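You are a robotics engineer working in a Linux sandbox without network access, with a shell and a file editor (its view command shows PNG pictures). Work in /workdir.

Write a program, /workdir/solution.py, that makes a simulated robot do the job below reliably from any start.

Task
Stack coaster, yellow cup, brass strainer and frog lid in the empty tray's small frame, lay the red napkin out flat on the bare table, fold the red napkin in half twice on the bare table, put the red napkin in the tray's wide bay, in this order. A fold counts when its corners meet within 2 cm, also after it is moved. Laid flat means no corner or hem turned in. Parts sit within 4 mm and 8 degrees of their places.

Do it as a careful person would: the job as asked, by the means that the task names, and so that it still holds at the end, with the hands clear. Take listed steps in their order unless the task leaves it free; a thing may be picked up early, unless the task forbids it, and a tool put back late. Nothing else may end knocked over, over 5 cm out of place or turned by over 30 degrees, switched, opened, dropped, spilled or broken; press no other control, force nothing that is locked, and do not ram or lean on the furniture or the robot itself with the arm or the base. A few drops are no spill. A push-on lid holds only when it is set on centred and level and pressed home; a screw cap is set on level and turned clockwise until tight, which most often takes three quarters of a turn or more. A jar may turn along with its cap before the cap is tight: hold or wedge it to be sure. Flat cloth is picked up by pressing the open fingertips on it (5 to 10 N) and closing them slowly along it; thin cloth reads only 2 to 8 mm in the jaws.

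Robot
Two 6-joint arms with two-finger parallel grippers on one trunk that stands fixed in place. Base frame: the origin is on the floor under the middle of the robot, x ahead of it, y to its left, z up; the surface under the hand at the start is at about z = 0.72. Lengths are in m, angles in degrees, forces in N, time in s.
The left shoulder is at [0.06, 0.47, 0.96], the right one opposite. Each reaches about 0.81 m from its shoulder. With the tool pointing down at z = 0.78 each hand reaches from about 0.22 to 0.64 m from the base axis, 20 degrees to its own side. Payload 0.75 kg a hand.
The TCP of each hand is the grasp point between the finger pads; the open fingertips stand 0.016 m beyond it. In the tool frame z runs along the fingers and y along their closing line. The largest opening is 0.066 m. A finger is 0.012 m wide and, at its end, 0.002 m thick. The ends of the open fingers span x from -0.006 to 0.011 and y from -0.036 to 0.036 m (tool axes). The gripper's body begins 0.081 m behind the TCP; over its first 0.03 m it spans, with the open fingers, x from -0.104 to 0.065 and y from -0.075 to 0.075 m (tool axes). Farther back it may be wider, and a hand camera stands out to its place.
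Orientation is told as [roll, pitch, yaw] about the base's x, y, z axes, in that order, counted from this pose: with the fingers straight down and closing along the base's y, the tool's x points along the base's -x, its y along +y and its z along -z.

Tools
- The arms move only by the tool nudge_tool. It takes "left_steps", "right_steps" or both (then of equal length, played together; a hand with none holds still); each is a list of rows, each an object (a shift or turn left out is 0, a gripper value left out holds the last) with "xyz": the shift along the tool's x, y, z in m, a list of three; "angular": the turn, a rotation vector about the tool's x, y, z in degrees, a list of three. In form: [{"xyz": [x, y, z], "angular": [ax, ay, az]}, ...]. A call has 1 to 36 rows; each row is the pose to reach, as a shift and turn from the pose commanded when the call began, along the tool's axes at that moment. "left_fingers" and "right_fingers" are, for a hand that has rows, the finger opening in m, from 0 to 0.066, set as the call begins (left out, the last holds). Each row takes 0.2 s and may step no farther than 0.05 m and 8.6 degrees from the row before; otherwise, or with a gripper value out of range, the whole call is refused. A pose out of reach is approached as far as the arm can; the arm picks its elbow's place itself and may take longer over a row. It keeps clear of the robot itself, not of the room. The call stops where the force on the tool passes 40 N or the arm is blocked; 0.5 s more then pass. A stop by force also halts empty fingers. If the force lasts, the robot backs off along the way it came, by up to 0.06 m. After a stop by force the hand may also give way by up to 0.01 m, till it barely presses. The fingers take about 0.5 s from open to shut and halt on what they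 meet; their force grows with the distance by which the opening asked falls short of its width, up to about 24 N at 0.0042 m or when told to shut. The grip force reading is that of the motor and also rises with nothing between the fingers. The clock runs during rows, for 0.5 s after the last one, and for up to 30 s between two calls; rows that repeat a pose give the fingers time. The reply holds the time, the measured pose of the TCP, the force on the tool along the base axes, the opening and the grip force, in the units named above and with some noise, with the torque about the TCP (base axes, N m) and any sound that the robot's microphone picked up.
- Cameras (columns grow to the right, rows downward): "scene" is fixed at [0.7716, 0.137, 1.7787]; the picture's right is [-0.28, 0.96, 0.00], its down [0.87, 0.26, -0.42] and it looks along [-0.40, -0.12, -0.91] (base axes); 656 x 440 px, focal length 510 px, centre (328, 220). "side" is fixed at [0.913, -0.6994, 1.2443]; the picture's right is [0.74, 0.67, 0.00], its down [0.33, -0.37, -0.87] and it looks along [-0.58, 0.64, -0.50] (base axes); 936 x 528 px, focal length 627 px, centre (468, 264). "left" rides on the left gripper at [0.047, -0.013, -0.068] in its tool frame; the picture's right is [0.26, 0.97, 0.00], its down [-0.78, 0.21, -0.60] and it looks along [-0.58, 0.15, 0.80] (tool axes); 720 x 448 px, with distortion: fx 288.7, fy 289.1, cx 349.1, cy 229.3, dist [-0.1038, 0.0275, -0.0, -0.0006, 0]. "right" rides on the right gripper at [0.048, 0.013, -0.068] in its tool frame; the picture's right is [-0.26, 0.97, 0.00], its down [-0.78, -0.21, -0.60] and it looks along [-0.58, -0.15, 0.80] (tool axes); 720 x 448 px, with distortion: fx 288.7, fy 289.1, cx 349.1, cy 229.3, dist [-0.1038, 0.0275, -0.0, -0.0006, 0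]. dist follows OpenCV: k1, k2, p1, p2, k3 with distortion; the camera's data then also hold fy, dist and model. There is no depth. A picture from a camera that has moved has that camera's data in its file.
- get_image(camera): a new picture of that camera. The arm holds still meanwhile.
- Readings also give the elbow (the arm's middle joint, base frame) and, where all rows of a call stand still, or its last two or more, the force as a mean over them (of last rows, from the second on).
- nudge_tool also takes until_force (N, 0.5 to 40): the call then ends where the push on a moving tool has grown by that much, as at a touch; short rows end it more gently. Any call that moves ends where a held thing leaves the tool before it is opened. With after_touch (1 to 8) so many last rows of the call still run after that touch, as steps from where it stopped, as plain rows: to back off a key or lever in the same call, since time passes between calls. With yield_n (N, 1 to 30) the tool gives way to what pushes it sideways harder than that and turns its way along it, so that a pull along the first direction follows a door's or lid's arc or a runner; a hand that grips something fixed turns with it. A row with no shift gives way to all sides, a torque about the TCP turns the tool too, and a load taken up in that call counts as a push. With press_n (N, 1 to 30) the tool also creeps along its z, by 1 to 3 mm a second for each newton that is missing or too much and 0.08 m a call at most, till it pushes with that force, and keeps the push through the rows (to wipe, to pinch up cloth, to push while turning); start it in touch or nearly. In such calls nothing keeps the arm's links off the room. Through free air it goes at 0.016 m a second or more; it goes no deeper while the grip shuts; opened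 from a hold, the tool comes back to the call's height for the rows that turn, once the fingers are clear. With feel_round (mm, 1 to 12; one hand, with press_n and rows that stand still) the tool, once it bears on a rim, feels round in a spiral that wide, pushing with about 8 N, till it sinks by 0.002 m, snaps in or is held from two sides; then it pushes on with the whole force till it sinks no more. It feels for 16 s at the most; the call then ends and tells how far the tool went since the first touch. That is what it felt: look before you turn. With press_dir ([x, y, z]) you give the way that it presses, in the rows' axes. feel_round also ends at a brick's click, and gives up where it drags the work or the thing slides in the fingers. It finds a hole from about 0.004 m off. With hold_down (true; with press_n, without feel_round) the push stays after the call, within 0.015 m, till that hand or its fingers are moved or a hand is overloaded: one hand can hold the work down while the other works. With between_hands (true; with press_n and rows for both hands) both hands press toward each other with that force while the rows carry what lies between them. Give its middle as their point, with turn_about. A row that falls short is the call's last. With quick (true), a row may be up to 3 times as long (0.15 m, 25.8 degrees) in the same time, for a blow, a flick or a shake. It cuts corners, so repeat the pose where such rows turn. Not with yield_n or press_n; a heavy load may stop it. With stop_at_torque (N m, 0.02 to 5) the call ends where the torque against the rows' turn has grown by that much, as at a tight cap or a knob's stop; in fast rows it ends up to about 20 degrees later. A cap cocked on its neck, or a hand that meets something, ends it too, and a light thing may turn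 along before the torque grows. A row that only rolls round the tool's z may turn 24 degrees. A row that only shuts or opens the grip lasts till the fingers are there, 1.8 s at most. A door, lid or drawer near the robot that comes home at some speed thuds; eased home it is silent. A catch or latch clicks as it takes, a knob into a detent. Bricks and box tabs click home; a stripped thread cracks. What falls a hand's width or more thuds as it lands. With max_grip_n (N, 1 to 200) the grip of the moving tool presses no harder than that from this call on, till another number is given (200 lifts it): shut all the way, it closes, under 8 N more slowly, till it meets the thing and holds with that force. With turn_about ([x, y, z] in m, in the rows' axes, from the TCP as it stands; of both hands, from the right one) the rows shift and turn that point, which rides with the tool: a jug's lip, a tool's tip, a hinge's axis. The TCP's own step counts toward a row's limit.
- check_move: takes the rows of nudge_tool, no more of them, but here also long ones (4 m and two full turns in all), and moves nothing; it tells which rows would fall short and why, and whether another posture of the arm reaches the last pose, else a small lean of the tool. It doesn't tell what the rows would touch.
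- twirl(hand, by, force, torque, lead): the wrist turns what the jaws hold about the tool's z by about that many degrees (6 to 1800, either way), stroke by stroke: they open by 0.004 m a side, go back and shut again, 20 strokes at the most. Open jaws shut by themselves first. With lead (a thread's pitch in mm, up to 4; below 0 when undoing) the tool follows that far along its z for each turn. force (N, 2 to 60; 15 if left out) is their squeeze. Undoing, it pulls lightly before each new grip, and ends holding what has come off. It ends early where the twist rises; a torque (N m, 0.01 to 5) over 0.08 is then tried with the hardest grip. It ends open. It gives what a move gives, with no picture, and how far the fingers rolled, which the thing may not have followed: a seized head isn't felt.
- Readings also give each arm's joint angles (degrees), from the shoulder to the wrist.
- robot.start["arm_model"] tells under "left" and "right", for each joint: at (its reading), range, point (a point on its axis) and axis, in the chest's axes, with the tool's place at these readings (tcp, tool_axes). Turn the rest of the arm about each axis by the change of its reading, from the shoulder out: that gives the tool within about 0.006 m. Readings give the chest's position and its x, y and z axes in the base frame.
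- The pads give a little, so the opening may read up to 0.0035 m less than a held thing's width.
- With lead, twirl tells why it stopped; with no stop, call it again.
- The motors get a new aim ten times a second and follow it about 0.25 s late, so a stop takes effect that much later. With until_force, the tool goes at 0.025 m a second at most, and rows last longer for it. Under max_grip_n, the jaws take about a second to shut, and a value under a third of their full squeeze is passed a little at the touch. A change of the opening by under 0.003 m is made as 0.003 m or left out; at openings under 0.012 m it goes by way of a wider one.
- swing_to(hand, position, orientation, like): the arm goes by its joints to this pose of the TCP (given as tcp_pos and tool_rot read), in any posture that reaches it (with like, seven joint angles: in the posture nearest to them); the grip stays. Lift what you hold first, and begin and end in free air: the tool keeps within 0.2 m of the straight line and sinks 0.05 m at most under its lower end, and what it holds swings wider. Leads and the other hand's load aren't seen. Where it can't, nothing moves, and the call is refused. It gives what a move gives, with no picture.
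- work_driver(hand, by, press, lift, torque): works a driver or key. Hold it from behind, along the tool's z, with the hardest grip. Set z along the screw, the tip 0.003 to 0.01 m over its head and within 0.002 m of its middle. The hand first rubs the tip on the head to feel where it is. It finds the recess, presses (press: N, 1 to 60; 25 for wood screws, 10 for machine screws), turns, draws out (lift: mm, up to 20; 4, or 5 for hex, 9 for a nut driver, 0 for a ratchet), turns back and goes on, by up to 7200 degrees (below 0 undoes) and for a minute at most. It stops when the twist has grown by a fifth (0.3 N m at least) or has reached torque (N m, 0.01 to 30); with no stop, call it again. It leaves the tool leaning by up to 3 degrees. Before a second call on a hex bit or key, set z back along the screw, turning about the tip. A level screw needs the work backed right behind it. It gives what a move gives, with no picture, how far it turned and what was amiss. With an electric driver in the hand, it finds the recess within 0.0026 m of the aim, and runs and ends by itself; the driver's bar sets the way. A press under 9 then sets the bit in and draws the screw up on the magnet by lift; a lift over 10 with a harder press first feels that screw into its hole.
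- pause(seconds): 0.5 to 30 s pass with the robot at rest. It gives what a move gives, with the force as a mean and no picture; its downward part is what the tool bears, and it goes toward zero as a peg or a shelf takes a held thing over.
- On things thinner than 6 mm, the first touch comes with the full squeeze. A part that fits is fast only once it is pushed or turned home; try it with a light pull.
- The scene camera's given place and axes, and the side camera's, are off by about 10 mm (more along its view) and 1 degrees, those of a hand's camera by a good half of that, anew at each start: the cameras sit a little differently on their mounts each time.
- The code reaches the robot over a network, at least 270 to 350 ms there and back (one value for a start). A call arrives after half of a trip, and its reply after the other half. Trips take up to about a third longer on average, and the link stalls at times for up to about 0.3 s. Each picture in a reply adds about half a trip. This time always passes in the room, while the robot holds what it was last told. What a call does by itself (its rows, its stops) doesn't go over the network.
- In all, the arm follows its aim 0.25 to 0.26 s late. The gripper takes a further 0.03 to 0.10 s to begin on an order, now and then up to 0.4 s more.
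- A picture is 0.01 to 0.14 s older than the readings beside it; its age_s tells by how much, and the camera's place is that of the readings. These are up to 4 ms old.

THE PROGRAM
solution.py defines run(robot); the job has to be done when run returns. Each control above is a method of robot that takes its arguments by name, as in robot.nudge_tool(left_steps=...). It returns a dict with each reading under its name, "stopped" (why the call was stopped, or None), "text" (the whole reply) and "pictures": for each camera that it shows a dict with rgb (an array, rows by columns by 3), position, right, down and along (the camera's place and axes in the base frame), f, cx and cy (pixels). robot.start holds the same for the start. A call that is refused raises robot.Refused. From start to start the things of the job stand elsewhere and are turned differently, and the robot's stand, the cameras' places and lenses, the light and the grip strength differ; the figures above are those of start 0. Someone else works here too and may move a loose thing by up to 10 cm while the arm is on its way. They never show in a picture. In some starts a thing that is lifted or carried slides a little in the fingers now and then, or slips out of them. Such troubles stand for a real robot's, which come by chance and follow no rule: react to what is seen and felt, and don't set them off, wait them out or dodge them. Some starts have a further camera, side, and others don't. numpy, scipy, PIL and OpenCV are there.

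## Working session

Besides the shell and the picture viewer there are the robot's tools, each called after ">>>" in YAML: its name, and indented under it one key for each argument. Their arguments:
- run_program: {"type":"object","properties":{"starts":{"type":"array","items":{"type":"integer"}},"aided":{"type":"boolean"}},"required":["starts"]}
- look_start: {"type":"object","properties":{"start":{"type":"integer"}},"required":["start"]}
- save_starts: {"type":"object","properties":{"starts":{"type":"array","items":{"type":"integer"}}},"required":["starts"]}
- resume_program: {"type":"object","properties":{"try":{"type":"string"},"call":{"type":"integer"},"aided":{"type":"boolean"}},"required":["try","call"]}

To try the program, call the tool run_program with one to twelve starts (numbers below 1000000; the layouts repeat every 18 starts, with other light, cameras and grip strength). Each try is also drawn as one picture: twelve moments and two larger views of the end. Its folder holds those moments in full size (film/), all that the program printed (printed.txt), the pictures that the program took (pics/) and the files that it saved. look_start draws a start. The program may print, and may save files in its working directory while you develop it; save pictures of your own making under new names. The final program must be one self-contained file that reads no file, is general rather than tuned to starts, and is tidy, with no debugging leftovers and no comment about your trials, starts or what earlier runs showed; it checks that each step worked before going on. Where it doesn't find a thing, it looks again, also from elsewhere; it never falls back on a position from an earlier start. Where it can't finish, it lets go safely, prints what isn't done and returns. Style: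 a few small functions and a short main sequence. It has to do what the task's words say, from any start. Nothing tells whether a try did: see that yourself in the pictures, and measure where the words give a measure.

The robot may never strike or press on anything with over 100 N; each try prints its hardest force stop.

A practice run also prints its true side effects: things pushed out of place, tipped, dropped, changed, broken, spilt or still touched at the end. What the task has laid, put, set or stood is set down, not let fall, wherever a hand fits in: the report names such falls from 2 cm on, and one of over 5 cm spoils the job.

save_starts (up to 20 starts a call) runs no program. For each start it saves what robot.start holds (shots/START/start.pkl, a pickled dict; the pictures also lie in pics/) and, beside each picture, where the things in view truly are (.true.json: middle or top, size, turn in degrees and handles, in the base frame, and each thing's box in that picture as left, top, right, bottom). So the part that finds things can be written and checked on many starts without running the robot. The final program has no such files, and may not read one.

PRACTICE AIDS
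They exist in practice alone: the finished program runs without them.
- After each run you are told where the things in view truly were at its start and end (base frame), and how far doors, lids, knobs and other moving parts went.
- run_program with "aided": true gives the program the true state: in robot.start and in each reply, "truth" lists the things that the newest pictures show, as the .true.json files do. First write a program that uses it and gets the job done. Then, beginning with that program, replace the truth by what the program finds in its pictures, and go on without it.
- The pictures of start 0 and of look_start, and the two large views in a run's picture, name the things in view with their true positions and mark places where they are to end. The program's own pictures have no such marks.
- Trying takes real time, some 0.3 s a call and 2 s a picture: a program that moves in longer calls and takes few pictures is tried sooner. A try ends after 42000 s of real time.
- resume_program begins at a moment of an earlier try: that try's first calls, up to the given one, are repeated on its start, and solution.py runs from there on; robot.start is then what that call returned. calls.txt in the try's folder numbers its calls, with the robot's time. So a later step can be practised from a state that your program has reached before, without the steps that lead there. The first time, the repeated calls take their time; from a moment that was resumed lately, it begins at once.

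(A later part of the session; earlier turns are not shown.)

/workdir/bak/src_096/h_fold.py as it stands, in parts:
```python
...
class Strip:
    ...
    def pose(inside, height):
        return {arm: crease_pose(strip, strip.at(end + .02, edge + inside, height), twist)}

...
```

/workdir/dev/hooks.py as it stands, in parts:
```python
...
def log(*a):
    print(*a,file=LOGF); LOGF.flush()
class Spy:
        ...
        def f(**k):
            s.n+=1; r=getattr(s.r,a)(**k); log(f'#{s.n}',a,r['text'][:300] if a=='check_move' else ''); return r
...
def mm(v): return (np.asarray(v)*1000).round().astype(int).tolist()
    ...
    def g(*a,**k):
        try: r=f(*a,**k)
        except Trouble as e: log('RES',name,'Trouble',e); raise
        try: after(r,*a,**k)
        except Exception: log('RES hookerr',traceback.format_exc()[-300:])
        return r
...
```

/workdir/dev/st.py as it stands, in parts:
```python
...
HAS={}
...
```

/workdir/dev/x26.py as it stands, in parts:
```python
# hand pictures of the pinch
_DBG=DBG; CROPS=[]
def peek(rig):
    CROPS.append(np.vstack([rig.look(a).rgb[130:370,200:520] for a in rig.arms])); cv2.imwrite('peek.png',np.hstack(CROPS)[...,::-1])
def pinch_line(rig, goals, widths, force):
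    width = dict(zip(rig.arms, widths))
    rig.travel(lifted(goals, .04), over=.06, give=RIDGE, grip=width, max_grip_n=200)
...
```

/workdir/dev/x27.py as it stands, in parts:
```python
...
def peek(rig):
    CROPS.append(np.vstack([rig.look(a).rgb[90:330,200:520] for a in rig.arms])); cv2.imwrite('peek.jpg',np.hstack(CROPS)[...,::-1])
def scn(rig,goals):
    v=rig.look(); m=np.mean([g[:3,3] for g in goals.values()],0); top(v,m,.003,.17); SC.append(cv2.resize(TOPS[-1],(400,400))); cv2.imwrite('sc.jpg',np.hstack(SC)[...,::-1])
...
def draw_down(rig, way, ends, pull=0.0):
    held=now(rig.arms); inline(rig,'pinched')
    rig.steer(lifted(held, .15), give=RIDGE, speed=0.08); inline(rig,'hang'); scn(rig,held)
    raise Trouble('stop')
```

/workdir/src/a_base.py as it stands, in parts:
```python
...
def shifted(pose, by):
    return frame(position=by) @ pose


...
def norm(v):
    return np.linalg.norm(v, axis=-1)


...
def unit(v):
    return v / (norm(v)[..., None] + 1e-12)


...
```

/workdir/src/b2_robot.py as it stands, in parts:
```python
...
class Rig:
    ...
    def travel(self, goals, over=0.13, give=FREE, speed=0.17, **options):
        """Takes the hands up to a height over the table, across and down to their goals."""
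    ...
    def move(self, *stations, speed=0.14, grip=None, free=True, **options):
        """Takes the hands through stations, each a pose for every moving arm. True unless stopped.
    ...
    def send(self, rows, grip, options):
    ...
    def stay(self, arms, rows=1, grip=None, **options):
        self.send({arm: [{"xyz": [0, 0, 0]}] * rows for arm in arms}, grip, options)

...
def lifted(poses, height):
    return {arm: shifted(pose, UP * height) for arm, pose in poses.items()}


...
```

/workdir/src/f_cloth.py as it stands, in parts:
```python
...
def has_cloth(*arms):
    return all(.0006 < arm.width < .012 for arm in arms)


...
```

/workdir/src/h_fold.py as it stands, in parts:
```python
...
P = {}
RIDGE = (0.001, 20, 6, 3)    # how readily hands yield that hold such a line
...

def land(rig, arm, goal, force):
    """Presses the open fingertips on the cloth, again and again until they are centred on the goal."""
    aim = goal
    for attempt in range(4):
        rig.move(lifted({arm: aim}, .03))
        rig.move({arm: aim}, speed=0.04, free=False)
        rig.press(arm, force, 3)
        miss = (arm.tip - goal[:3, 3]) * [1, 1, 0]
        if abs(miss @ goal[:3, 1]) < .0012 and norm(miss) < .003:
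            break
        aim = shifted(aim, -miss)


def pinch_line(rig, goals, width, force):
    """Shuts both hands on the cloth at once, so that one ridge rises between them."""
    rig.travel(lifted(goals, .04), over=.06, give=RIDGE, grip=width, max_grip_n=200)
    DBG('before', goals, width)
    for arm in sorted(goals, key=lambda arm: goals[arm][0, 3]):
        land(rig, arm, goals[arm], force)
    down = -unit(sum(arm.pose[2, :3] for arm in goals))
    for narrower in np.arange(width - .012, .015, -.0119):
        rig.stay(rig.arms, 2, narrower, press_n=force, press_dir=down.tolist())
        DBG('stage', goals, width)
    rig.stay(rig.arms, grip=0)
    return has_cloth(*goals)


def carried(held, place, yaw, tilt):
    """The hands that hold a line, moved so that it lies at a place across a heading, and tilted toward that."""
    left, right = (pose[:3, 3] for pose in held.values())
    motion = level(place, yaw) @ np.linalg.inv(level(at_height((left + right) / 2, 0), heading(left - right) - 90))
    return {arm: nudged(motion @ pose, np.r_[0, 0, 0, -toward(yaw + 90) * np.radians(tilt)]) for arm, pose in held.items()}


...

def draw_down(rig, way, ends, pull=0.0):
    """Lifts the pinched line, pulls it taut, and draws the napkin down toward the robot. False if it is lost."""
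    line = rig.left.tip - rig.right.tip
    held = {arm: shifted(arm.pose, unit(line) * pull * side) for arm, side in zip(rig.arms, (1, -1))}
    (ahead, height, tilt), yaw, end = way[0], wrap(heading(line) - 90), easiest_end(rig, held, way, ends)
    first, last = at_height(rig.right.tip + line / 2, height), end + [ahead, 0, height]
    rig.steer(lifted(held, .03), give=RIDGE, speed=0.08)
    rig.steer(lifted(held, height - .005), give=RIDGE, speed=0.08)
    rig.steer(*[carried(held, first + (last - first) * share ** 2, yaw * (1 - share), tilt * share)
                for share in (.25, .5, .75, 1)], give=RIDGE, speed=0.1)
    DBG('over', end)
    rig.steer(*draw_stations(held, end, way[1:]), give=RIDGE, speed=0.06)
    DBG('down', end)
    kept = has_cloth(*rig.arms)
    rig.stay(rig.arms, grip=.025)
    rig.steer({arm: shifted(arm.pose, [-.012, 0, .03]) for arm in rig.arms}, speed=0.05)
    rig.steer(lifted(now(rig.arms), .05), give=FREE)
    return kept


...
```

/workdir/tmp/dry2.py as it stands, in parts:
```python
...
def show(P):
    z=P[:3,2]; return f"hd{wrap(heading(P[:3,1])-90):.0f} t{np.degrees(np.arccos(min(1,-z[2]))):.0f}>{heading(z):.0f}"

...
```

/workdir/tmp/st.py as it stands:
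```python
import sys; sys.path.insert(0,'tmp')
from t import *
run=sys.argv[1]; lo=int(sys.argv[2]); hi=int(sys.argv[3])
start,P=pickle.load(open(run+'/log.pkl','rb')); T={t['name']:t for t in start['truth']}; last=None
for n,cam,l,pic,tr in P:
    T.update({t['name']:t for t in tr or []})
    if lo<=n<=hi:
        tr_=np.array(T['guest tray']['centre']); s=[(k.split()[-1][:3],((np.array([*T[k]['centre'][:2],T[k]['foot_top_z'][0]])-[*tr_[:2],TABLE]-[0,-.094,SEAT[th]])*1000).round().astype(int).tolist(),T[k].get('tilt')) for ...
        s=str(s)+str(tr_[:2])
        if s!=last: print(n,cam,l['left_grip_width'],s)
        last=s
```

View /workdir/tmp/f.jpg

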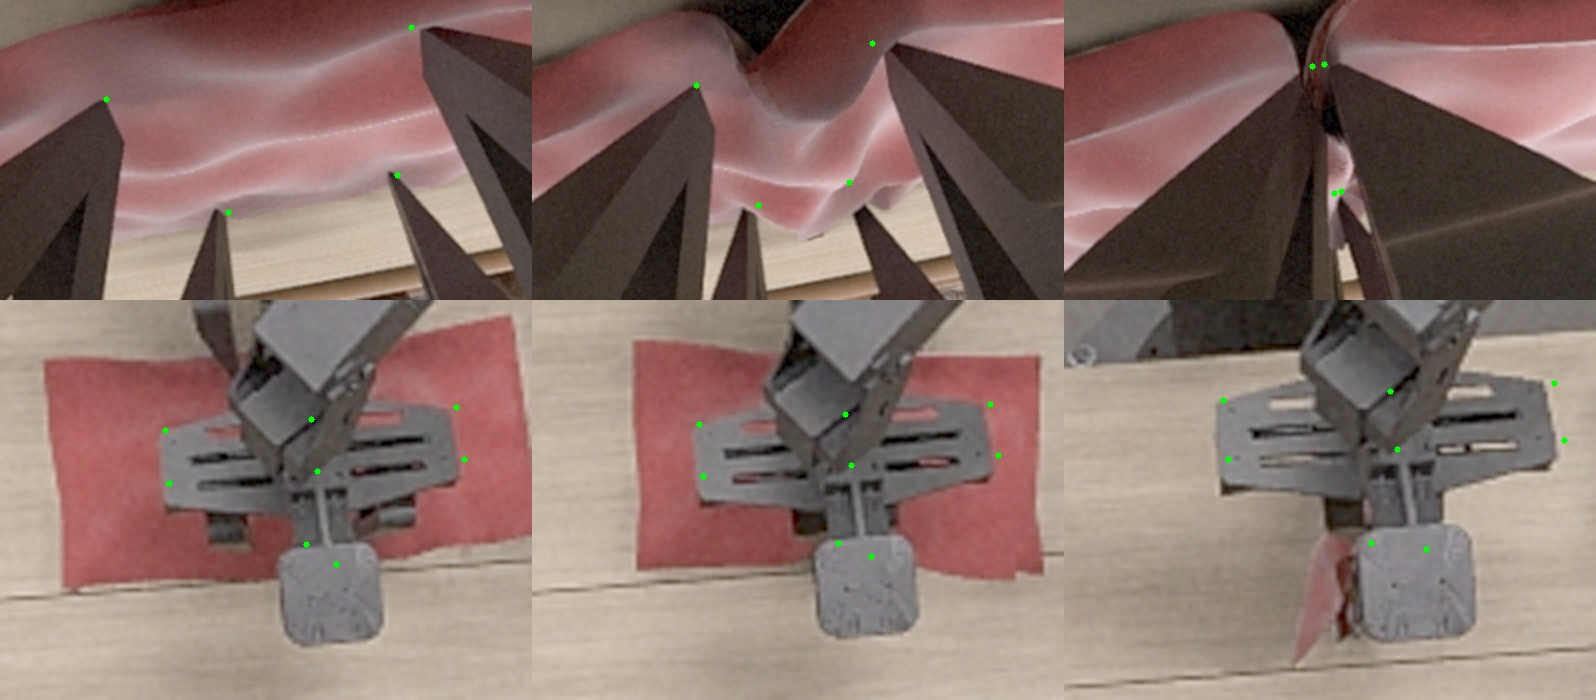

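```bash
cd /workdir
python3 - <<'E'
s=open('src/h_fold.py').read()
a=s.index("def land("); b=s.index("def carried(")
s=s[:a]+'''def bear_down(rig, shifts, force, grip=None):
    """Presses the hands on the table while their commands shift along it."""
    down = -unit(sum(arm.pose[2, :3] for arm in shifts))
    rig.send({arm: [{"xyz": (shift * [1, 1, 0] @ arm.pose[:3, :3] * share).tolist()} for share in (.5, 1, 1)]
              for arm, shift in shifts.items()}, grip, {"press_n": force, "press_dir": down.tolist()})


def land(rig, arm, goal, force):
    """Presses the open fingertips on the cloth, again and again until they are centred on the goal."""
    aim, inward = goal, unit((arm.shoulder - goal[:3, 3]) * [1, 1, 0])
    for attempt in range(4):
        rig.move(lifted({arm: aim}, .03))
        rig.move({arm: aim}, speed=0.04, free=False)
        bear_down(rig, {arm: inward * force * P.get('k', .0007)}, force)
        miss = (arm.tip - goal[:3, 3]) * [1, 1, 0]
        if abs(miss @ goal[:3, 1]) < .0012 and norm(miss) < .003:
            break
        aim = shifted(aim, -miss)


def pinch_line(rig, goals, width, force):
    """Shuts both hands on the cloth at once, so that one ridge rises between them."""
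    rig.travel(lifted(goals, .04), over=.06, give=RIDGE, grip=width, max_grip_n=200)
    DBG('before', goals, width)
    for arm in sorted(goals, key=lambda arm: goals[arm][0, 3]):
        land(rig, arm, goals[arm], force)
    DBG('stage', goals, width)
    for narrower in np.arange(width - .008, .015, -.0079):
        bear_down(rig, {arm: (goals[arm][:3, 3] - arm.tip) * P.get('gain', .8) for arm in goals}, force, narrower)
        DBG('stage', goals, width)
    rig.stay(rig.arms, grip=0)
    return has_cloth(*goals)


'''+s[b:]
open('src/h_fold.py','w').write(s)
s=open('dev/x27.py').read()
a=s.index("def pinch_line("); b=s.index("def draw_down(")
s=s[:a]+'''_DBG=DBG
def DBG(n,*a):
    _DBG(n,*a)
    if n=='stage': peek(HAS['rig']); log('RES   xy',[mm((x.tip-g[:3,3]))[:2] for x,g in a[0].items()],[show(x.pose) for x in a[0]])
'''+s[b:]
s=s.replace("; scn(rig,held)","")
open('dev/x27.py','w').write(s)
E
./build.sh dev/st.py dev/log2.py dev/x21.py dev/x23.py dev/x27.py; printf "{'stop':'t2','st':1}\n{'stop':'t2','st':1,'iron':(.026,.004)}\n" > dev/q.txt
```

```text
1880 solution.py
```

>>> resume_program:
  try: "runs/160_start62"
  call: 255
  aided: true

```text
start 62: the program ran to its end; ended at 556 s after 51 calls; force stops 0; side effects: guest napkin is still touched; picture: runs/165_start62/film.png
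truly, at the start (base frame, m): wooden coaster middle [0.657, 0.248, 0.728], turned 128.0 degrees; yellow guest cup middle [0.572, 0.064, 0.745], turned -68.0 degrees; brass strainer middle [0.431, 0.086, 0.736], turned 15.0 degrees; frog lid middle [0.372, -0.037, 0.737], turned 28.0 degrees; red napkin middle [0.461, -0.353, 0.738], its own corners [[0.388, -0.277, 0.749], [0.378, -0.414, 0.748], [0.536, -0.43, 0.725], [0.537, -0.28, 0.73]], 31% lying open; bare table top [0.493, 0.04, 0.72], turned -90.0 degrees; tray's wide bay top [0.385, 0.364, 0.726], turned -90.0 degrees; guest tray middle [0.385, 0.32, 0.728], turned -90.0 degrees; bamboo dish middle [0.464, -0.354, 0.731], turned -92.0 degrees; spare wooden slat middle [0.691, 0.385, 0.886], turned -90.0 degrees; white tea cup middle [0.702, 0.458, 0.872], turned 145.0 degrees
truly, at the end (base frame, m): wooden coaster middle [0.384, 0.226, 0.734], turned -89.0 degrees; yellow guest cup middle [0.384, 0.225, 0.765], turned -106.0 degrees; brass strainer middle [0.385, 0.225, 0.784], turned 21.0 degrees; frog lid middle [0.385, 0.224, 0.811], turned 79.0 degrees; red napkin middle [0.373, 0.026, 0.802], its own corners [[0.428, 0.043, 0.724], [0.441, 0.028, 0.747], [0.457, 0.026, 0.751], [0.419, 0.05, 0.74]], 11% lying open; bare table top [0.493, 0.04, 0.72], turned -90.0 degrees; tray's wide bay top [0.385, 0.364, 0.726], turned -90.0 degrees; guest tray middle [0.385, 0.32, 0.728], turned -90.0 degrees; moss-glazed tasting cup middle [0.799, -0.031, 0.754], turned 150.0 degrees; bamboo dish middle [0.464, -0.354, 0.731], turned -92.0 degrees; white-rimmed tasting cup middle [0.795, 0.153, 0.754], turned -160.0 degrees; wooden tea tray middle [0.815, 0.015, 0.73], turned -91.0 degrees; pitted tasting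 cup middle [0.827, 0.058, 0.756], turned 175.0 degrees
```

>>> resume_program:
  try: "runs/160_start62"
  call: 255
  aided: true

```text
start 62: the program ran to its end; ended at 568 s after 58 calls; force stops 0; side effects: guest napkin is still touched; picture: runs/166_start62/film.png
truly, at the start (base frame, m): wooden coaster middle [0.657, 0.248, 0.728], turned 128.0 degrees; yellow guest cup middle [0.572, 0.064, 0.745], turned -68.0 degrees; brass strainer middle [0.431, 0.086, 0.736], turned 15.0 degrees; frog lid middle [0.372, -0.037, 0.737], turned 28.0 degrees; red napkin middle [0.461, -0.353, 0.738], its own corners [[0.388, -0.277, 0.749], [0.378, -0.414, 0.748], [0.536, -0.43, 0.725], [0.537, -0.28, 0.73]], 31% lying open; bare table top [0.493, 0.04, 0.72], turned -90.0 degrees; tray's wide bay top [0.385, 0.364, 0.726], turned -90.0 degrees; guest tray middle [0.385, 0.32, 0.728], turned -90.0 degrees; bamboo dish middle [0.464, -0.354, 0.731], turned -92.0 degrees; spare wooden slat middle [0.691, 0.385, 0.886], turned -90.0 degrees; white tea cup middle [0.702, 0.458, 0.872], turned 145.0 degrees
truly, at the end (base frame, m): wooden coaster middle [0.384, 0.226, 0.734], turned -89.0 degrees; yellow guest cup middle [0.384, 0.225, 0.765], turned -106.0 degrees; brass strainer middle [0.385, 0.225, 0.784], turned 21.0 degrees; frog lid middle [0.385, 0.224, 0.811], turned 79.0 degrees; red napkin middle [0.363, 0.023, 0.792], its own corners [[0.396, 0.063, 0.721], [0.396, -0.021, 0.721], [0.442, 0.0, 0.734], [0.413, 0.052, 0.731]], 11% lying open; bare table top [0.493, 0.04, 0.72], turned -90.0 degrees; tray's wide bay top [0.385, 0.364, 0.726], turned -90.0 degrees; guest tray middle [0.385, 0.32, 0.728], turned -90.0 degrees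; moss-glazed tasting cup middle [0.799, -0.031, 0.754], turned 150.0 degrees; bamboo dish middle [0.464, -0.354, 0.731], turned -92.0 degrees; white-rimmed tasting cup middle [0.795, 0.153, 0.754], turned -160.0 degrees; wooden tea tray middle [0.815, 0.015, 0.73], turned -91.0 degrees; pitted tasting cup middle [0.827, 0.058, 0.756], turned 175.0 degrees; spare wooden slat middle [0.692, 0.385, 0.886], turned -90.0 degrees
```

```bash
cd /workdir; for R in $(ls runs | tail -2); do grep '^RES' runs/$R/dev.txt | cut -c5-220 | tail -n +7 | head -n -2; done; python3 - <<'E'
import cv2,numpy as np,os
R=sorted(os.listdir('runs'))[-2:]
A=np.vstack([cv2.imread(f'runs/{r}/peek.jpg') for r in R])
cv2.imwrite('tmp/f.jpg',cv2.resize(A,None,fx=.8,fy=.8,interpolation=cv2.INTER_AREA))
E
```

```text
 before [141, 135, -135, -140]
 stage [56.2, 56.2] hand [0, 0] z [-1, -6] moved [4, 4, 5, 5] now [146, 140, -129, -134]
  xy [[1, 0], [0, 0]] ['hd1 t6>-6', 'hd1 t36>2']
 stage [47.5, 46.4] hand [-2, 1] z [-1, -6] moved [-1, -1, 8, 8] now [142, 136, -125, -130]
  xy [[2, -2], [1, 1]] ['hd1 t6>-9', 'hd2 t36>2']
 stage [37.8, 40.3] hand [-1, 3] z [-1, -6] moved [-5, -4, 10, 10] now [137, 132, -124, -129]
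  xy [[3, -1], [1, 3]] ['hd1 t7>-11', 'hd2 t36>2']
 stage [30.6, 30.6] hand [0, 2] z [-1, -6] moved [-9, -8, 11, 11] now [132, 127, -124, -129]
  xy [[2, 0], [1, 2]] ['hd1 t7>-12', 'hd2 t37>3']
 stage [24.1, 23.8] hand [0, 2] z [-1, -6] moved [-13, -12, 15, 16] now [128, 123, -120, -124]
  xy [[2, 0], [2, 2]] ['hd1 t7>-14', 'hd2 t37>3']
 stage [16.2, 16.9] hand [0, 1] z [-1, -6] moved [-16, -19, 19, 19] now [126, 117, -115, -120]
  xy [[1, 0], [2, 1]] ['hd1 t7>-14', 'hd2 t36>4']
pinch [3.2, 2.9] hand [0, 2] z [-1, -6] moved [-20, -27, 25, 27] now [121, 108, -110, -113]
pinched span [93] z [2, 2] [[-122, 15, 1], [-109, 13, 9], [109, 18, 5], [112, 24, 5]] ['hd1 t7>-14', 'hd1 t36>4']
hang span [88] z [131, 130] [[-15, 12, 4], [-22, 4, 20], [3, 24, 26], [6, 40, 31]] ['hd1 t5>0', 'hd1 t35>0']
 before [141, 135, -133, -138]
 stage [56.2, 56.2] hand [0, 0] z [-1, -6] moved [4, 4, 6, 5] now [145, 139, -127, -134]
  xy [[0, 0], [-1, 0]] ['hd1 t6>-10', 'hd1 t36>2']
 stage [46.1, 46.4] hand [-2, 1] z [0, -6] moved [-1, -1, 4, 3] now [142, 136, -127, -134]
  xy [[2, -2], [0, 1]] ['hd1 t7>-15', 'hd2 t36>2']
 stage [40.0, 39.6] hand [-3, 2] z [0, -6] moved [-8, -7, -1, -4] now [136, 131, -131, -139]
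  xy [[3, -3], [0, 2]] ['hd1 t8>-17', 'hd1 t36>2']
 stage [32.0, 32.4] hand [-1, 3] z [0, -6] moved [-10, -9, -3, -6] now [132, 127, -135, -143]
  xy [[2, -1], [1, 3]] ['hd1 t8>-19', 'hd2 t37>3']
 stage [23.8, 24.8] hand [1, 2] z [0, -6] moved [-11, -10, -2, -2] now [129, 124, -136, -141]
  xy [[1, 1], [2, 2]] ['hd1 t8>-19', 'hd2 t36>3']
 stage [14.4, 16.2] hand [2, 1] z [0, -6] moved [-16, -16, -1, 4] now [122, 116, -136, -136]
  xy [[1, 2], [2, 1]] ['hd1 t8>-19', 'hd1 t36>4']
pinch [7.9, 8.3] hand [2, 1] z [-1, -6] moved [-19, -21, -1, 9] now [120, 112, -136, -131]
pinched span [93] z [2, 2] [[-120, 17, 1], [-112, 17, 9], [136, -15, 6], [131, -1, 3]] ['hd1 t8>-18', 'hd1 t36>4']
hang span [89] z [130, 130] [[-35, -18, 1], [-22, -2, 10], [48, -28, 1], [32, 21, 13]] ['hd1 t6>-5', 'hd1 t35>-0']
```

View /workdir/tmp/f.jpg

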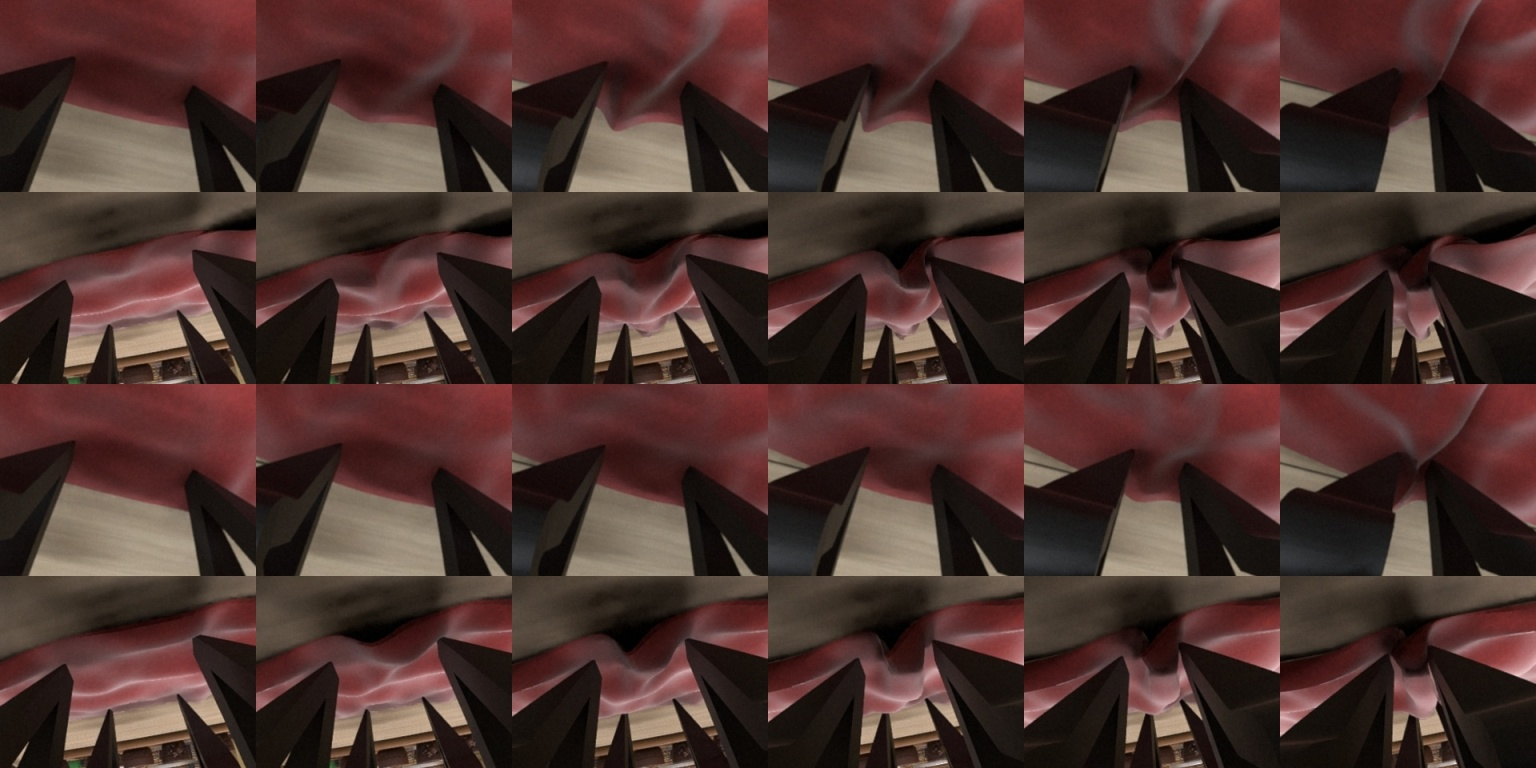

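```bash
cd /workdir && wc -l src/*.py && cat src/a_base.py src/b1_room.py src/b2_robot.py
```

```text
  100 src/a_base.py
   90 src/b1_room.py
  255 src/b2_robot.py
  270 src/c_vision.py
  156 src/d_survey.py
  206 src/e_stack.py
  116 src/f_cloth.py
  114 src/g_lay.py
  253 src/h_fold.py
 1560 total
"""Stacks a guest tea set in its tray, then lays out, folds and stows the napkin.

The scene camera finds things and checks each step; the hand cameras calibrate the arms
and measure close up. A hand's pose is that of the point between its fingertips.
Lengths are in metres and angles in degrees unless a comment says otherwise.
"""
import copy

import cv2
import numpy as np
from scipy import ndimage
from scipy.optimize import least_squares
from scipy.spatial.transform import Rotation

TABLE = 0.72                 # height of the table top
TIP = 0.016                  # fingertips beyond the TCP
OPEN = 0.066                 # largest finger opening
UP = np.array([0.0, 0.0, 1.0])


class Trouble(Exception):
    """A step that could not be done."""


# ---------------------------------------------------------------- geometry

def turn(vector):
    """Rotation matrix of a rotation vector in radians."""
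    return cv2.Rodrigues(np.asarray(vector, float))[0]


def frame(rotation=np.eye(3), position=(0, 0, 0)):
    pose = np.eye(4)
    pose[:3, :3], pose[:3, 3] = rotation, position
    return pose


def level(position, yaw=0.0):
    return frame(turn(UP * np.radians(yaw)), position)


def hand_pose(tip, yaw=0.0, lean=0.0):
    """Fingers down, closing across the heading yaw and leaning toward it."""
    return level(tip, yaw) @ frame(turn([0, -np.radians(lean), 0]) @ np.diag([-1.0, 1, -1]))


def aimed(target, yaw, lean, away):
    """A hand pose at a distance from the target, which then shows clear of the fingers in its camera."""
    return hand_pose(target, yaw, lean) @ frame(position=[0.3 * away - 0.014, 0, -away])


def shifted(pose, by):
    return frame(position=by) @ pose


def nudged(pose, change):
    """The pose after a shift and a turn (radians) about its own origin."""
    return frame(turn(change[3:]) @ pose[:3, :3], pose[:3, 3] + change[:3])


def apply(pose, points):
    return np.asarray(points) @ pose[:3, :3].T + pose[:3, 3]


def gap(a, b):
    """Shift and rotation vector (radians) from pose a to pose b, in base axes."""
    return b[:3, 3] - a[:3, 3], Rotation.from_matrix(b[:3, :3] @ a[:3, :3].T).as_rotvec()


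def between(a, b, share):
    shift, spin = gap(a, b)
    return frame(turn(spin * share) @ a[:3, :3], a[:3, 3] + shift * share)


def norm(v):
    return np.linalg.norm(v, axis=-1)


def dot(a, b):
    return np.sum(a * b, axis=-1)


def unit(v):
    return v / (norm(v)[..., None] + 1e-12)


def heading(v):
    return np.degrees(np.arctan2(v[1], v[0]))


def toward(yaw):
    return np.array([np.cos(np.radians(yaw)), np.sin(np.radians(yaw)), 0.0])


def wrap(angle, period=360):
    return (angle + period / 2) % period - period / 2


def at_height(point, height):
    return np.array([point[0], point[1], TABLE + height])


# ---------------------------------------------------------------- keeping clear

def hand_balls():
    """Balls that enclose a hand, fingers first: x, y, z and radius in its frame, and the side it opens to."""
    fingers = [(0, side * r / 2, -back, r, side) for back, r in ((.03, .009), (.055, .015), (.08, .021))
               for side in (-1, 1)]
    rail = [(x, y, -.11, .017, 0) for x in (-.015, .015) for y in (-.06, -.03, 0, .03, .06)]
    camera = [(x, y, -.093, .016, 0) for x in (.04, .053) for y in (-.012, .012)]
    rest = [(-.05, 0, -.125, .025, 0), (-.085, 0, -.125, .028, 0), (-.085, 0, -.15, .025, 0),
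            (0, 0, -.15, .04, 0), (0, 0, -.19, .04, 0)]
    return np.array(fingers + rail + camera + rest)


class Room:
    """What the arms must keep clear of, and how far poses fail to."""

    BALLS = hand_balls()
    RADII = np.r_[BALLS[:, 3], [.04] * 5]
    MARGIN = 0.007

    def __init__(self):
        self.boxes, self.edge = {}, None
        self.put("platform", [-.04, 0, .81], [.218, .62, .05])

    def put(self, name, middle, half, yaw=0.0):
        self.boxes[name] = (level(middle, yaw), np.array(half))

    def top_near(self, point, radius):
        """The height of the tallest thing on the table within a radius of a point."""
        return max([TABLE] + [pose[2, 3] + half[2] for pose, half in self.boxes.values() if norm(
            np.maximum(np.abs((point - pose[:3, 3]) @ pose[:3, :2]) - half[:2], 0)) <= radius])

    def bare(self, points, margin):
        """Whether all points lie on the bare table, with a margin to its edge and to the things on it."""
        return all(point[0] > self.edge + margin and self.top_near(point, margin) == TABLE for point in points)

    def arm_strain(self, arm, poses, width):
        """For a stack of poses: the centres of the arm's balls, and by how much each limit is passed."""
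        elbow, wrist, angles = arm.posture(poses)
        local = self.BALLS[:, :3] + np.outer(self.BALLS[:, 4], [0, width / 2, 0])
        hand = np.einsum("nij,kj->nki", poses[:, :3, :3], local) + poses[:, None, :3, 3]
        balls = np.hstack([hand, wrist[:, None] + (elbow - wrist)[:, None] * np.linspace(0, 1, 5)[:, None]])
        span = norm(wrist - arm.shoulder)[:, None]
        down, aside = angles[:, 1:2] * np.cos(np.radians(angles[:, :1])), angles[:, 1:2] * np.sin(np.radians(angles[:, :1]))
        over = [span - 0.57, 0.2 - span, (np.abs(angles[:, 1:]) - [118, 162]) / 500, (29 - down - np.hypot(aside, 10)) / 500,
                (TABLE + self.MARGIN + self.RADII - balls[..., 2])[:, 6:]]
        for pose, half in self.boxes.values():
            beyond = np.abs((balls - pose[:3, 3]) @ pose[:3, :3]) - half
            over.append(self.RADII + self.MARGIN - norm(np.maximum(beyond, 0)) - np.minimum(beyond.max(-1), 0))
        return balls, np.hstack(over)

    def strain(self, poses, widths):
        """By how much each limit is passed, for stacks of poses of one or both arms."""
        parts = [self.arm_strain(arm, poses[arm], widths[arm]) for arm in poses]
        over = [part[1] for part in parts]
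        if len(parts) == 2:
            apart = norm(parts[0][0][:, :, None] - parts[1][0][:, None]) - self.RADII - self.RADII[:, None]
            over.append(1.5 * self.MARGIN - apart.min(-1))
        return np.maximum(np.hstack(over), 0)

    def ease(self, goals, widths, give, change=None):
        """Poses near the goals that pass no limit, the change that leads to them and the strain left.

        give tells, for each arm that may yield, how readily it does: the shift, then the turns
        about its heading, its closing line and the vertical.
        """
        scale = np.concatenate([np.r_[[g[0]] * 3, np.radians(g[1:])] for g in give.values()])
        last = np.zeros(len(scale)) if change is None else change
        change, probes = last, np.vstack([np.zeros(len(scale)), np.eye(len(scale)) * 0.01])

        def varied(changes):
            poses = {arm: np.repeat(goal[None], len(changes), 0) for arm, goal in goals.items()}
            for arm, part in zip(give, np.split(changes * scale, len(give), 1)):
                axes = level([0, 0, 0], heading(goals[arm][:3, 1]) - 90)[:3, :3]
                tilt, spin = (Rotation.from_rotvec(part[:, 3:] * share @ axes.T) for share in ([1, 1, 0], [0, 0, 1]))
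                poses[arm][:, :3, :3] = (spin * tilt).as_matrix() @ goals[arm][:3, :3]
                poses[arm][:, :3, 3] += part[:, :3]
            return poses

        for count in range(30):
            over = self.strain(varied(change + probes), widths) / 0.001
            slope = (over[1:] - over[0]) / 0.01
            step = np.linalg.solve(slope @ slope.T + np.eye(len(scale)), -slope @ over[0] - change + 0.5 * last)
            if norm(step) < 0.01:
                break
            change = change + step / max(1, norm(step) / (0.5 * 0.85 ** count))
        poses = varied(change[None])
        return {arm: poses[arm][0] for arm in give}, change, self.strain(poses, widths).max()


# ---------------------------------------------------------------- the robot

# How readily a hand yields, as Room.ease takes it.
FREE = (0.01, 15, 15, 15)    # empty, in the air
HELD = (0, 15, 20, 15)       # with cloth in its fingers
LEVEL = (0, 0, 15, 4)        # both fingertips at one height


class Arm:
    """Kinematics of one arm, with its lag and the errors that its readings do not show."""

    JOINTS = [0, 1, 3, 4, 5, 6]
    # Spread of the errors: joint zeros (radians), base shift, camera shift and turn.
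    SPREAD = np.array([.012, .008, .008, .04, .04, .05] + [.006] * 3 + [.004] * 3 + [.008] * 3)
    # How far friction lets each joint trail its command.
    PLAY = np.radians([.15, .65, .42, .1, .12, .1])

    def __init__(self, side, start):
        model, chest = start["arm_model"][side], np.array(start["chest position"])
        self.side = side
        self.zero = np.radians(model["at"])[self.JOINTS]
        self.limits = np.radians(model["range"])[self.JOINTS]
        self.points = np.array(model["point"])[self.JOINTS] + chest
        self.axes = unit(np.array(model["axis"])[self.JOINTS])
        tool = Rotation.from_matrix(np.array(model["tool_axes"]).T).as_matrix()
        self.tool = frame(tool, model["tcp"] + chest) @ frame(position=UP * TIP)
        self.shoulder = self.points[1]
        self.error, self.wood = np.zeros(len(self.SPREAD)), None
        self.floor = 0.0             # how high the fingertips seem to be when they touch the table
        self.note(start)
        self.play = np.zeros(6)
        self.take_stock()

    def note(self, reply):
        angles = Rotation.from_euler("xyz", reply[self.side + "_tool_rot"], degrees=True)
        tcp = frame(angles.as_matrix() @ np.diag([-1.0, 1, -1]), reply[self.side + "_tcp_pos"])
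        self.read = tcp @ frame(position=UP * TIP)
        self.joints = self.solve(self.read, np.radians(reply[self.side + "_joint angles"])[self.JOINTS])[0]
        self.width = reply[self.side + "_grip_width"]

    def take_stock(self):
        """Counts what the hand has missed so far as done, so that the next move makes up for it."""
        self.sent = self.chain(self.joints + self.play)[0]

    def chain(self, joints):
        """The hand's pose, and a point and the axis of each joint."""
        pose, points, axes = np.eye(4), [], []
        for point, axis, angle in zip(self.points, self.axes, joints - self.zero):
            points.append(apply(pose, point))
            axes.append(pose[:3, :3] @ axis)
            spin = turn(axis * angle)
            pose = pose @ frame(spin, point - spin @ point)
        return pose @ self.tool, np.array(points), np.array(axes)

    def solve(self, pose, joints):
        """Joint angles near the given ones for a pose, and how far they miss it."""
        for _ in range(25):
            now, points, axes = self.chain(joints)
            miss = np.concatenate(gap(now, pose))
            if norm(miss) < 2e-5:
                break
            slope = np.hstack([np.cross(axes, now[:3, 3] - points), axes]).T
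            step = slope.T @ np.linalg.solve(slope @ slope.T + 1e-4 * np.eye(6), miss)
            joints = np.clip(joints + step / max(1, 2 * norm(step)), *self.limits.T)
        return joints, norm(miss)

    def posture(self, poses):
        """For a stack of hand poses: elbows, wrists, and the wrist's swing, bend and roll in degrees."""
        fingers = poses[:, :3, 2]
        wrist = poses[:, :3, 3] - 0.216 * fingers
        span = norm(wrist - self.shoulder)[:, None]
        out = (wrist - self.shoulder) / span
        hinge = unit(np.cross(UP, out))
        along = (span ** 2 + 0.306 ** 2 - 0.3 ** 2) / (2 * span)
        elbow = self.shoulder + out * along + np.cross(out, hinge) * np.sqrt(np.maximum(0.306 ** 2 - along ** 2, 0))
        fore = unit(wrist - elbow)
        axis = unit(np.cross(fore, fingers))
        swing, roll, flat = (np.arctan2(dot(np.cross(a, b), about), dot(a, b)) for a, b, about in (
            (hinge, axis, fore), (axis, poses[:, :3, 1], fingers), (hinge, poses[:, :3, 1], fingers)))
        bend = np.arccos(np.clip(dot(fore, fingers), -1, 1))
        return elbow, wrist, np.degrees([swing, bend, flat + wrap(roll - flat, 2 * np.pi)]).T

    def halfway(self, a, b):
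        """A pose between two, on the way round that the wrist can roll."""
        outward = np.array([heading(pose[:3, 3] - self.shoulder) for pose in (a, b)])
        first, last = outward + wrap([heading(pose[:3, 1]) - 90 for pose in (a, b)] - outward)
        half = np.r_[0, 0, 0, UP * np.radians(last - first) / 2]
        return between(nudged(a, half), nudged(b, -half), 0.5)

    def true_pose(self, joints, error):
        return shifted(self.chain(joints + error[:6])[0], error[6:9])

    @property
    def pose(self):
        return self.true_pose(self.joints, self.error)

    @property
    def tip(self):
        return self.pose[:3, 3]

    def pressing(self, force):
        """The options that make a call press straight down."""
        return {"press_n": force, "press_dir": (-self.pose[2, :3]).tolist()}

    def outline(self):
        """Centres and radii of balls that cover the whole arm."""
        elbow, wrist, _ = self.posture(self.pose[None])
        links = np.vstack([np.linspace(wrist[0], elbow[0], 12), np.linspace(elbow[0], self.shoulder, 10)])
        hand = Room.BALLS[:, :3] + np.outer(Room.BALLS[:, 4], [0, self.width / 2, 0])
        tips = [(0, side * self.width / 2, -back) for side in (-1, 1) for back in (.005, .017, .042)]
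        return (np.vstack([apply(self.pose, np.vstack([hand, tips])), links]),
                np.r_[Room.BALLS[:, 3], [.005, .007, .012] * 2, [.03] * 12, [.045] * 10])

    def lead(self, poses):
        """Commands that take the hand truly through the poses, each with the joints' share of play."""
        joints, anchor, play, last, out = self.joints, self.joints, self.play, self.sent, []
        for pose in poses:
            joints = self.solve(shifted(pose, -self.error[6:9]), joints + self.error[:6])[0] - self.error[:6]
            moved = np.abs(joints - anchor) > 0.001
            play = np.where(moved, self.PLAY * np.sign(joints - anchor), play)
            anchor = np.where(moved, joints, anchor)
            command = self.chain(anchor + play)[0]
            shift, spin = gap(last, command)
            last = between(last, command, 1 / max(1, norm(shift) / 0.046, norm(spin) / 0.11))
            out.append((last, play))
        return out

    def row(self, command):
        """The step from the last command to this one, as nudge_tool takes it."""
        step = frame(position=UP * TIP) @ np.linalg.inv(self.sent) @ command @ frame(position=-UP * TIP)
        return {"xyz": step[:3, 3].tolist(),
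                "angular": Rotation.from_matrix(step[:3, :3]).as_rotvec(degrees=True).tolist()}


class Rig:
    """Both arms and the cameras."""

    def __init__(self, robot):
        self.robot = robot
        self.left, self.right = Arm("left", robot.start), Arm("right", robot.start)
        self.arms = (self.left, self.right)
        self.room, self.stand = Room(), Stand()

    def look(self, arm=None):
        """A new picture from a hand's camera, or else from the scene camera."""
        mount = arm or self.stand
        picture = self.robot.get_image(camera=mount.side)["pictures"][mount.side]
        return View(picture, mount, [other for other in self.arms if other is not arm])

    def ease(self, stations, give, grip=None, alone=False):
        """The stations, changed so as to keep clear and in reach, and the worst strain that is left."""
        eased, change, worst = [], None, 0.0
        widths = {arm: arm.width if grip is None or arm not in stations[0] else grip for arm in self.arms}
        for goals in stations:
            others = {} if alone else now(self.arms)
            poses, change, strain = self.room.ease({**others, **goals}, widths, {arm: give for arm in goals}, change)
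            eased.append(poses)
            worst = max(worst, strain)
        return eased, worst

    def steer(self, *stations, give=HELD, **options):
        """A move on which the hands turn aside as far as they must, and pass by a station that stops them."""
        way = fill([now(stations[0]), *stations], 0.04, 12)
        way, strain = self.ease(way, give, options.get("grip"))
        if strain > Room.MARGIN:
            raise Trouble("no clear way for the arms")
        for attempt in range(3):
            if self.move(*way, **options):
                return True
            reached = np.argmin([sum(norm(arm.tip - goal[:3, 3]) for arm, goal in goals.items()) for goals in way])
            way = way[reached + 2:] or way[-1:]
        return False

    def travel(self, goals, over=0.13, give=FREE, speed=0.17, **options):
        """Takes the hands up to a height over the table, across and down to their goals."""
        def raised(pose):
            return shifted(pose, UP * max(0, TABLE + over - pose[2, 3]))

        first, last = ({arm: raised(poses[arm]) for arm in goals} for poses in (now(goals), goals))
        halfway = {arm: arm.halfway(first[arm], last[arm]) for arm in goals}
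        return self.steer(first, halfway, last, goals, give=give, speed=speed, **options)

    def move(self, *stations, speed=0.14, grip=None, free=True, **options):
        """Takes the hands through stations, each a pose for every moving arm. True unless stopped.

        What a free move misses, the next one makes up for; not so where a touch may hold it back.
        """
        arms = list(stations[0])
        dense = fill([now(arms), *stations], 0.2 * speed, 5.0)
        plans = {arm: arm.lead([station[arm] for station in dense]) for arm in arms}
        for first in range(0, len(dense), 27):
            part = {arm: plan[first:first + 27] for arm, plan in plans.items()}
            if not self.send({arm: [arm.row(pose) for pose, _ in plan] for arm, plan in part.items()}, grip, options):
                return False
            for arm, plan in part.items():
                arm.sent, arm.play = plan[-1]
        for arm in arms:
            if free:
                arm.take_stock()
        return True

    def send(self, rows, grip, options):
        call = dict(options)
        for arm in rows:
            call[arm.side + "_steps"] = rows[arm]
            if grip is not None:
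                call[arm.side + "_fingers"] = float(grip)
        try:
            reply = self.robot.nudge_tool(**call)
        except self.robot.Refused as refusal:
            raise Trouble(f"a move was refused ({refusal})")
        short = bool(reply["stopped"]) or "out of reach" in reply["text"]
        for arm in self.arms:
            arm.note(reply)
            if arm in rows and (short or "press_n" in options):
                arm.take_stock()
        return not short

    def lower(self, goals, hover=0.005, within=0.0012, point=(0, 0, 0)):
        """Stops over the goals to correct what a point of the hand misses, then goes down. False if held up."""
        def off(arm):
            return norm(apply(arm.pose - goals[arm], point)[:2]) > within

        if not self.move(lifted(goals, hover), speed=0.045):
            return False
        for _ in range(4):
            if arms := list(filter(off, goals)):
                self.move({arm: shifted(goals[arm], UP * (arm.tip[2] - goals[arm][2, 3] - .0005)) for arm in arms})
        return self.move(goals, speed=0.02, free=False) and all(arm.tip[2] < goals[arm][2, 3] + .004 for arm in goals)

    def stay(self, arms, rows=1, grip=None, **options):
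        self.send({arm: [{"xyz": [0, 0, 0]}] * rows for arm in arms}, grip, options)

    def press(self, arm, force, rows, grip=None, **options):
        self.stay([arm], rows, grip, **arm.pressing(force), **options)


def now(arms):
    return {arm: arm.pose for arm in arms}


def lifted(poses, height):
    return {arm: shifted(pose, UP * height) for arm, pose in poses.items()}


def fill(stations, shift, spin):
    """The stations after the first, with more between them so that no step exceeds shift or spin."""
    dense = []
    for last, goals in zip(stations, stations[1:]):
        gaps = [gap(last[arm], goals[arm]) for arm in goals]
        count = max(1, int(np.ceil(max(max(norm(s) / shift, np.degrees(norm(r)) / spin) for s, r in gaps))))
        dense += [{arm: between(last[arm], goals[arm], (k + 1) / count) for arm in goals} for k in range(count)]
    return dense
```

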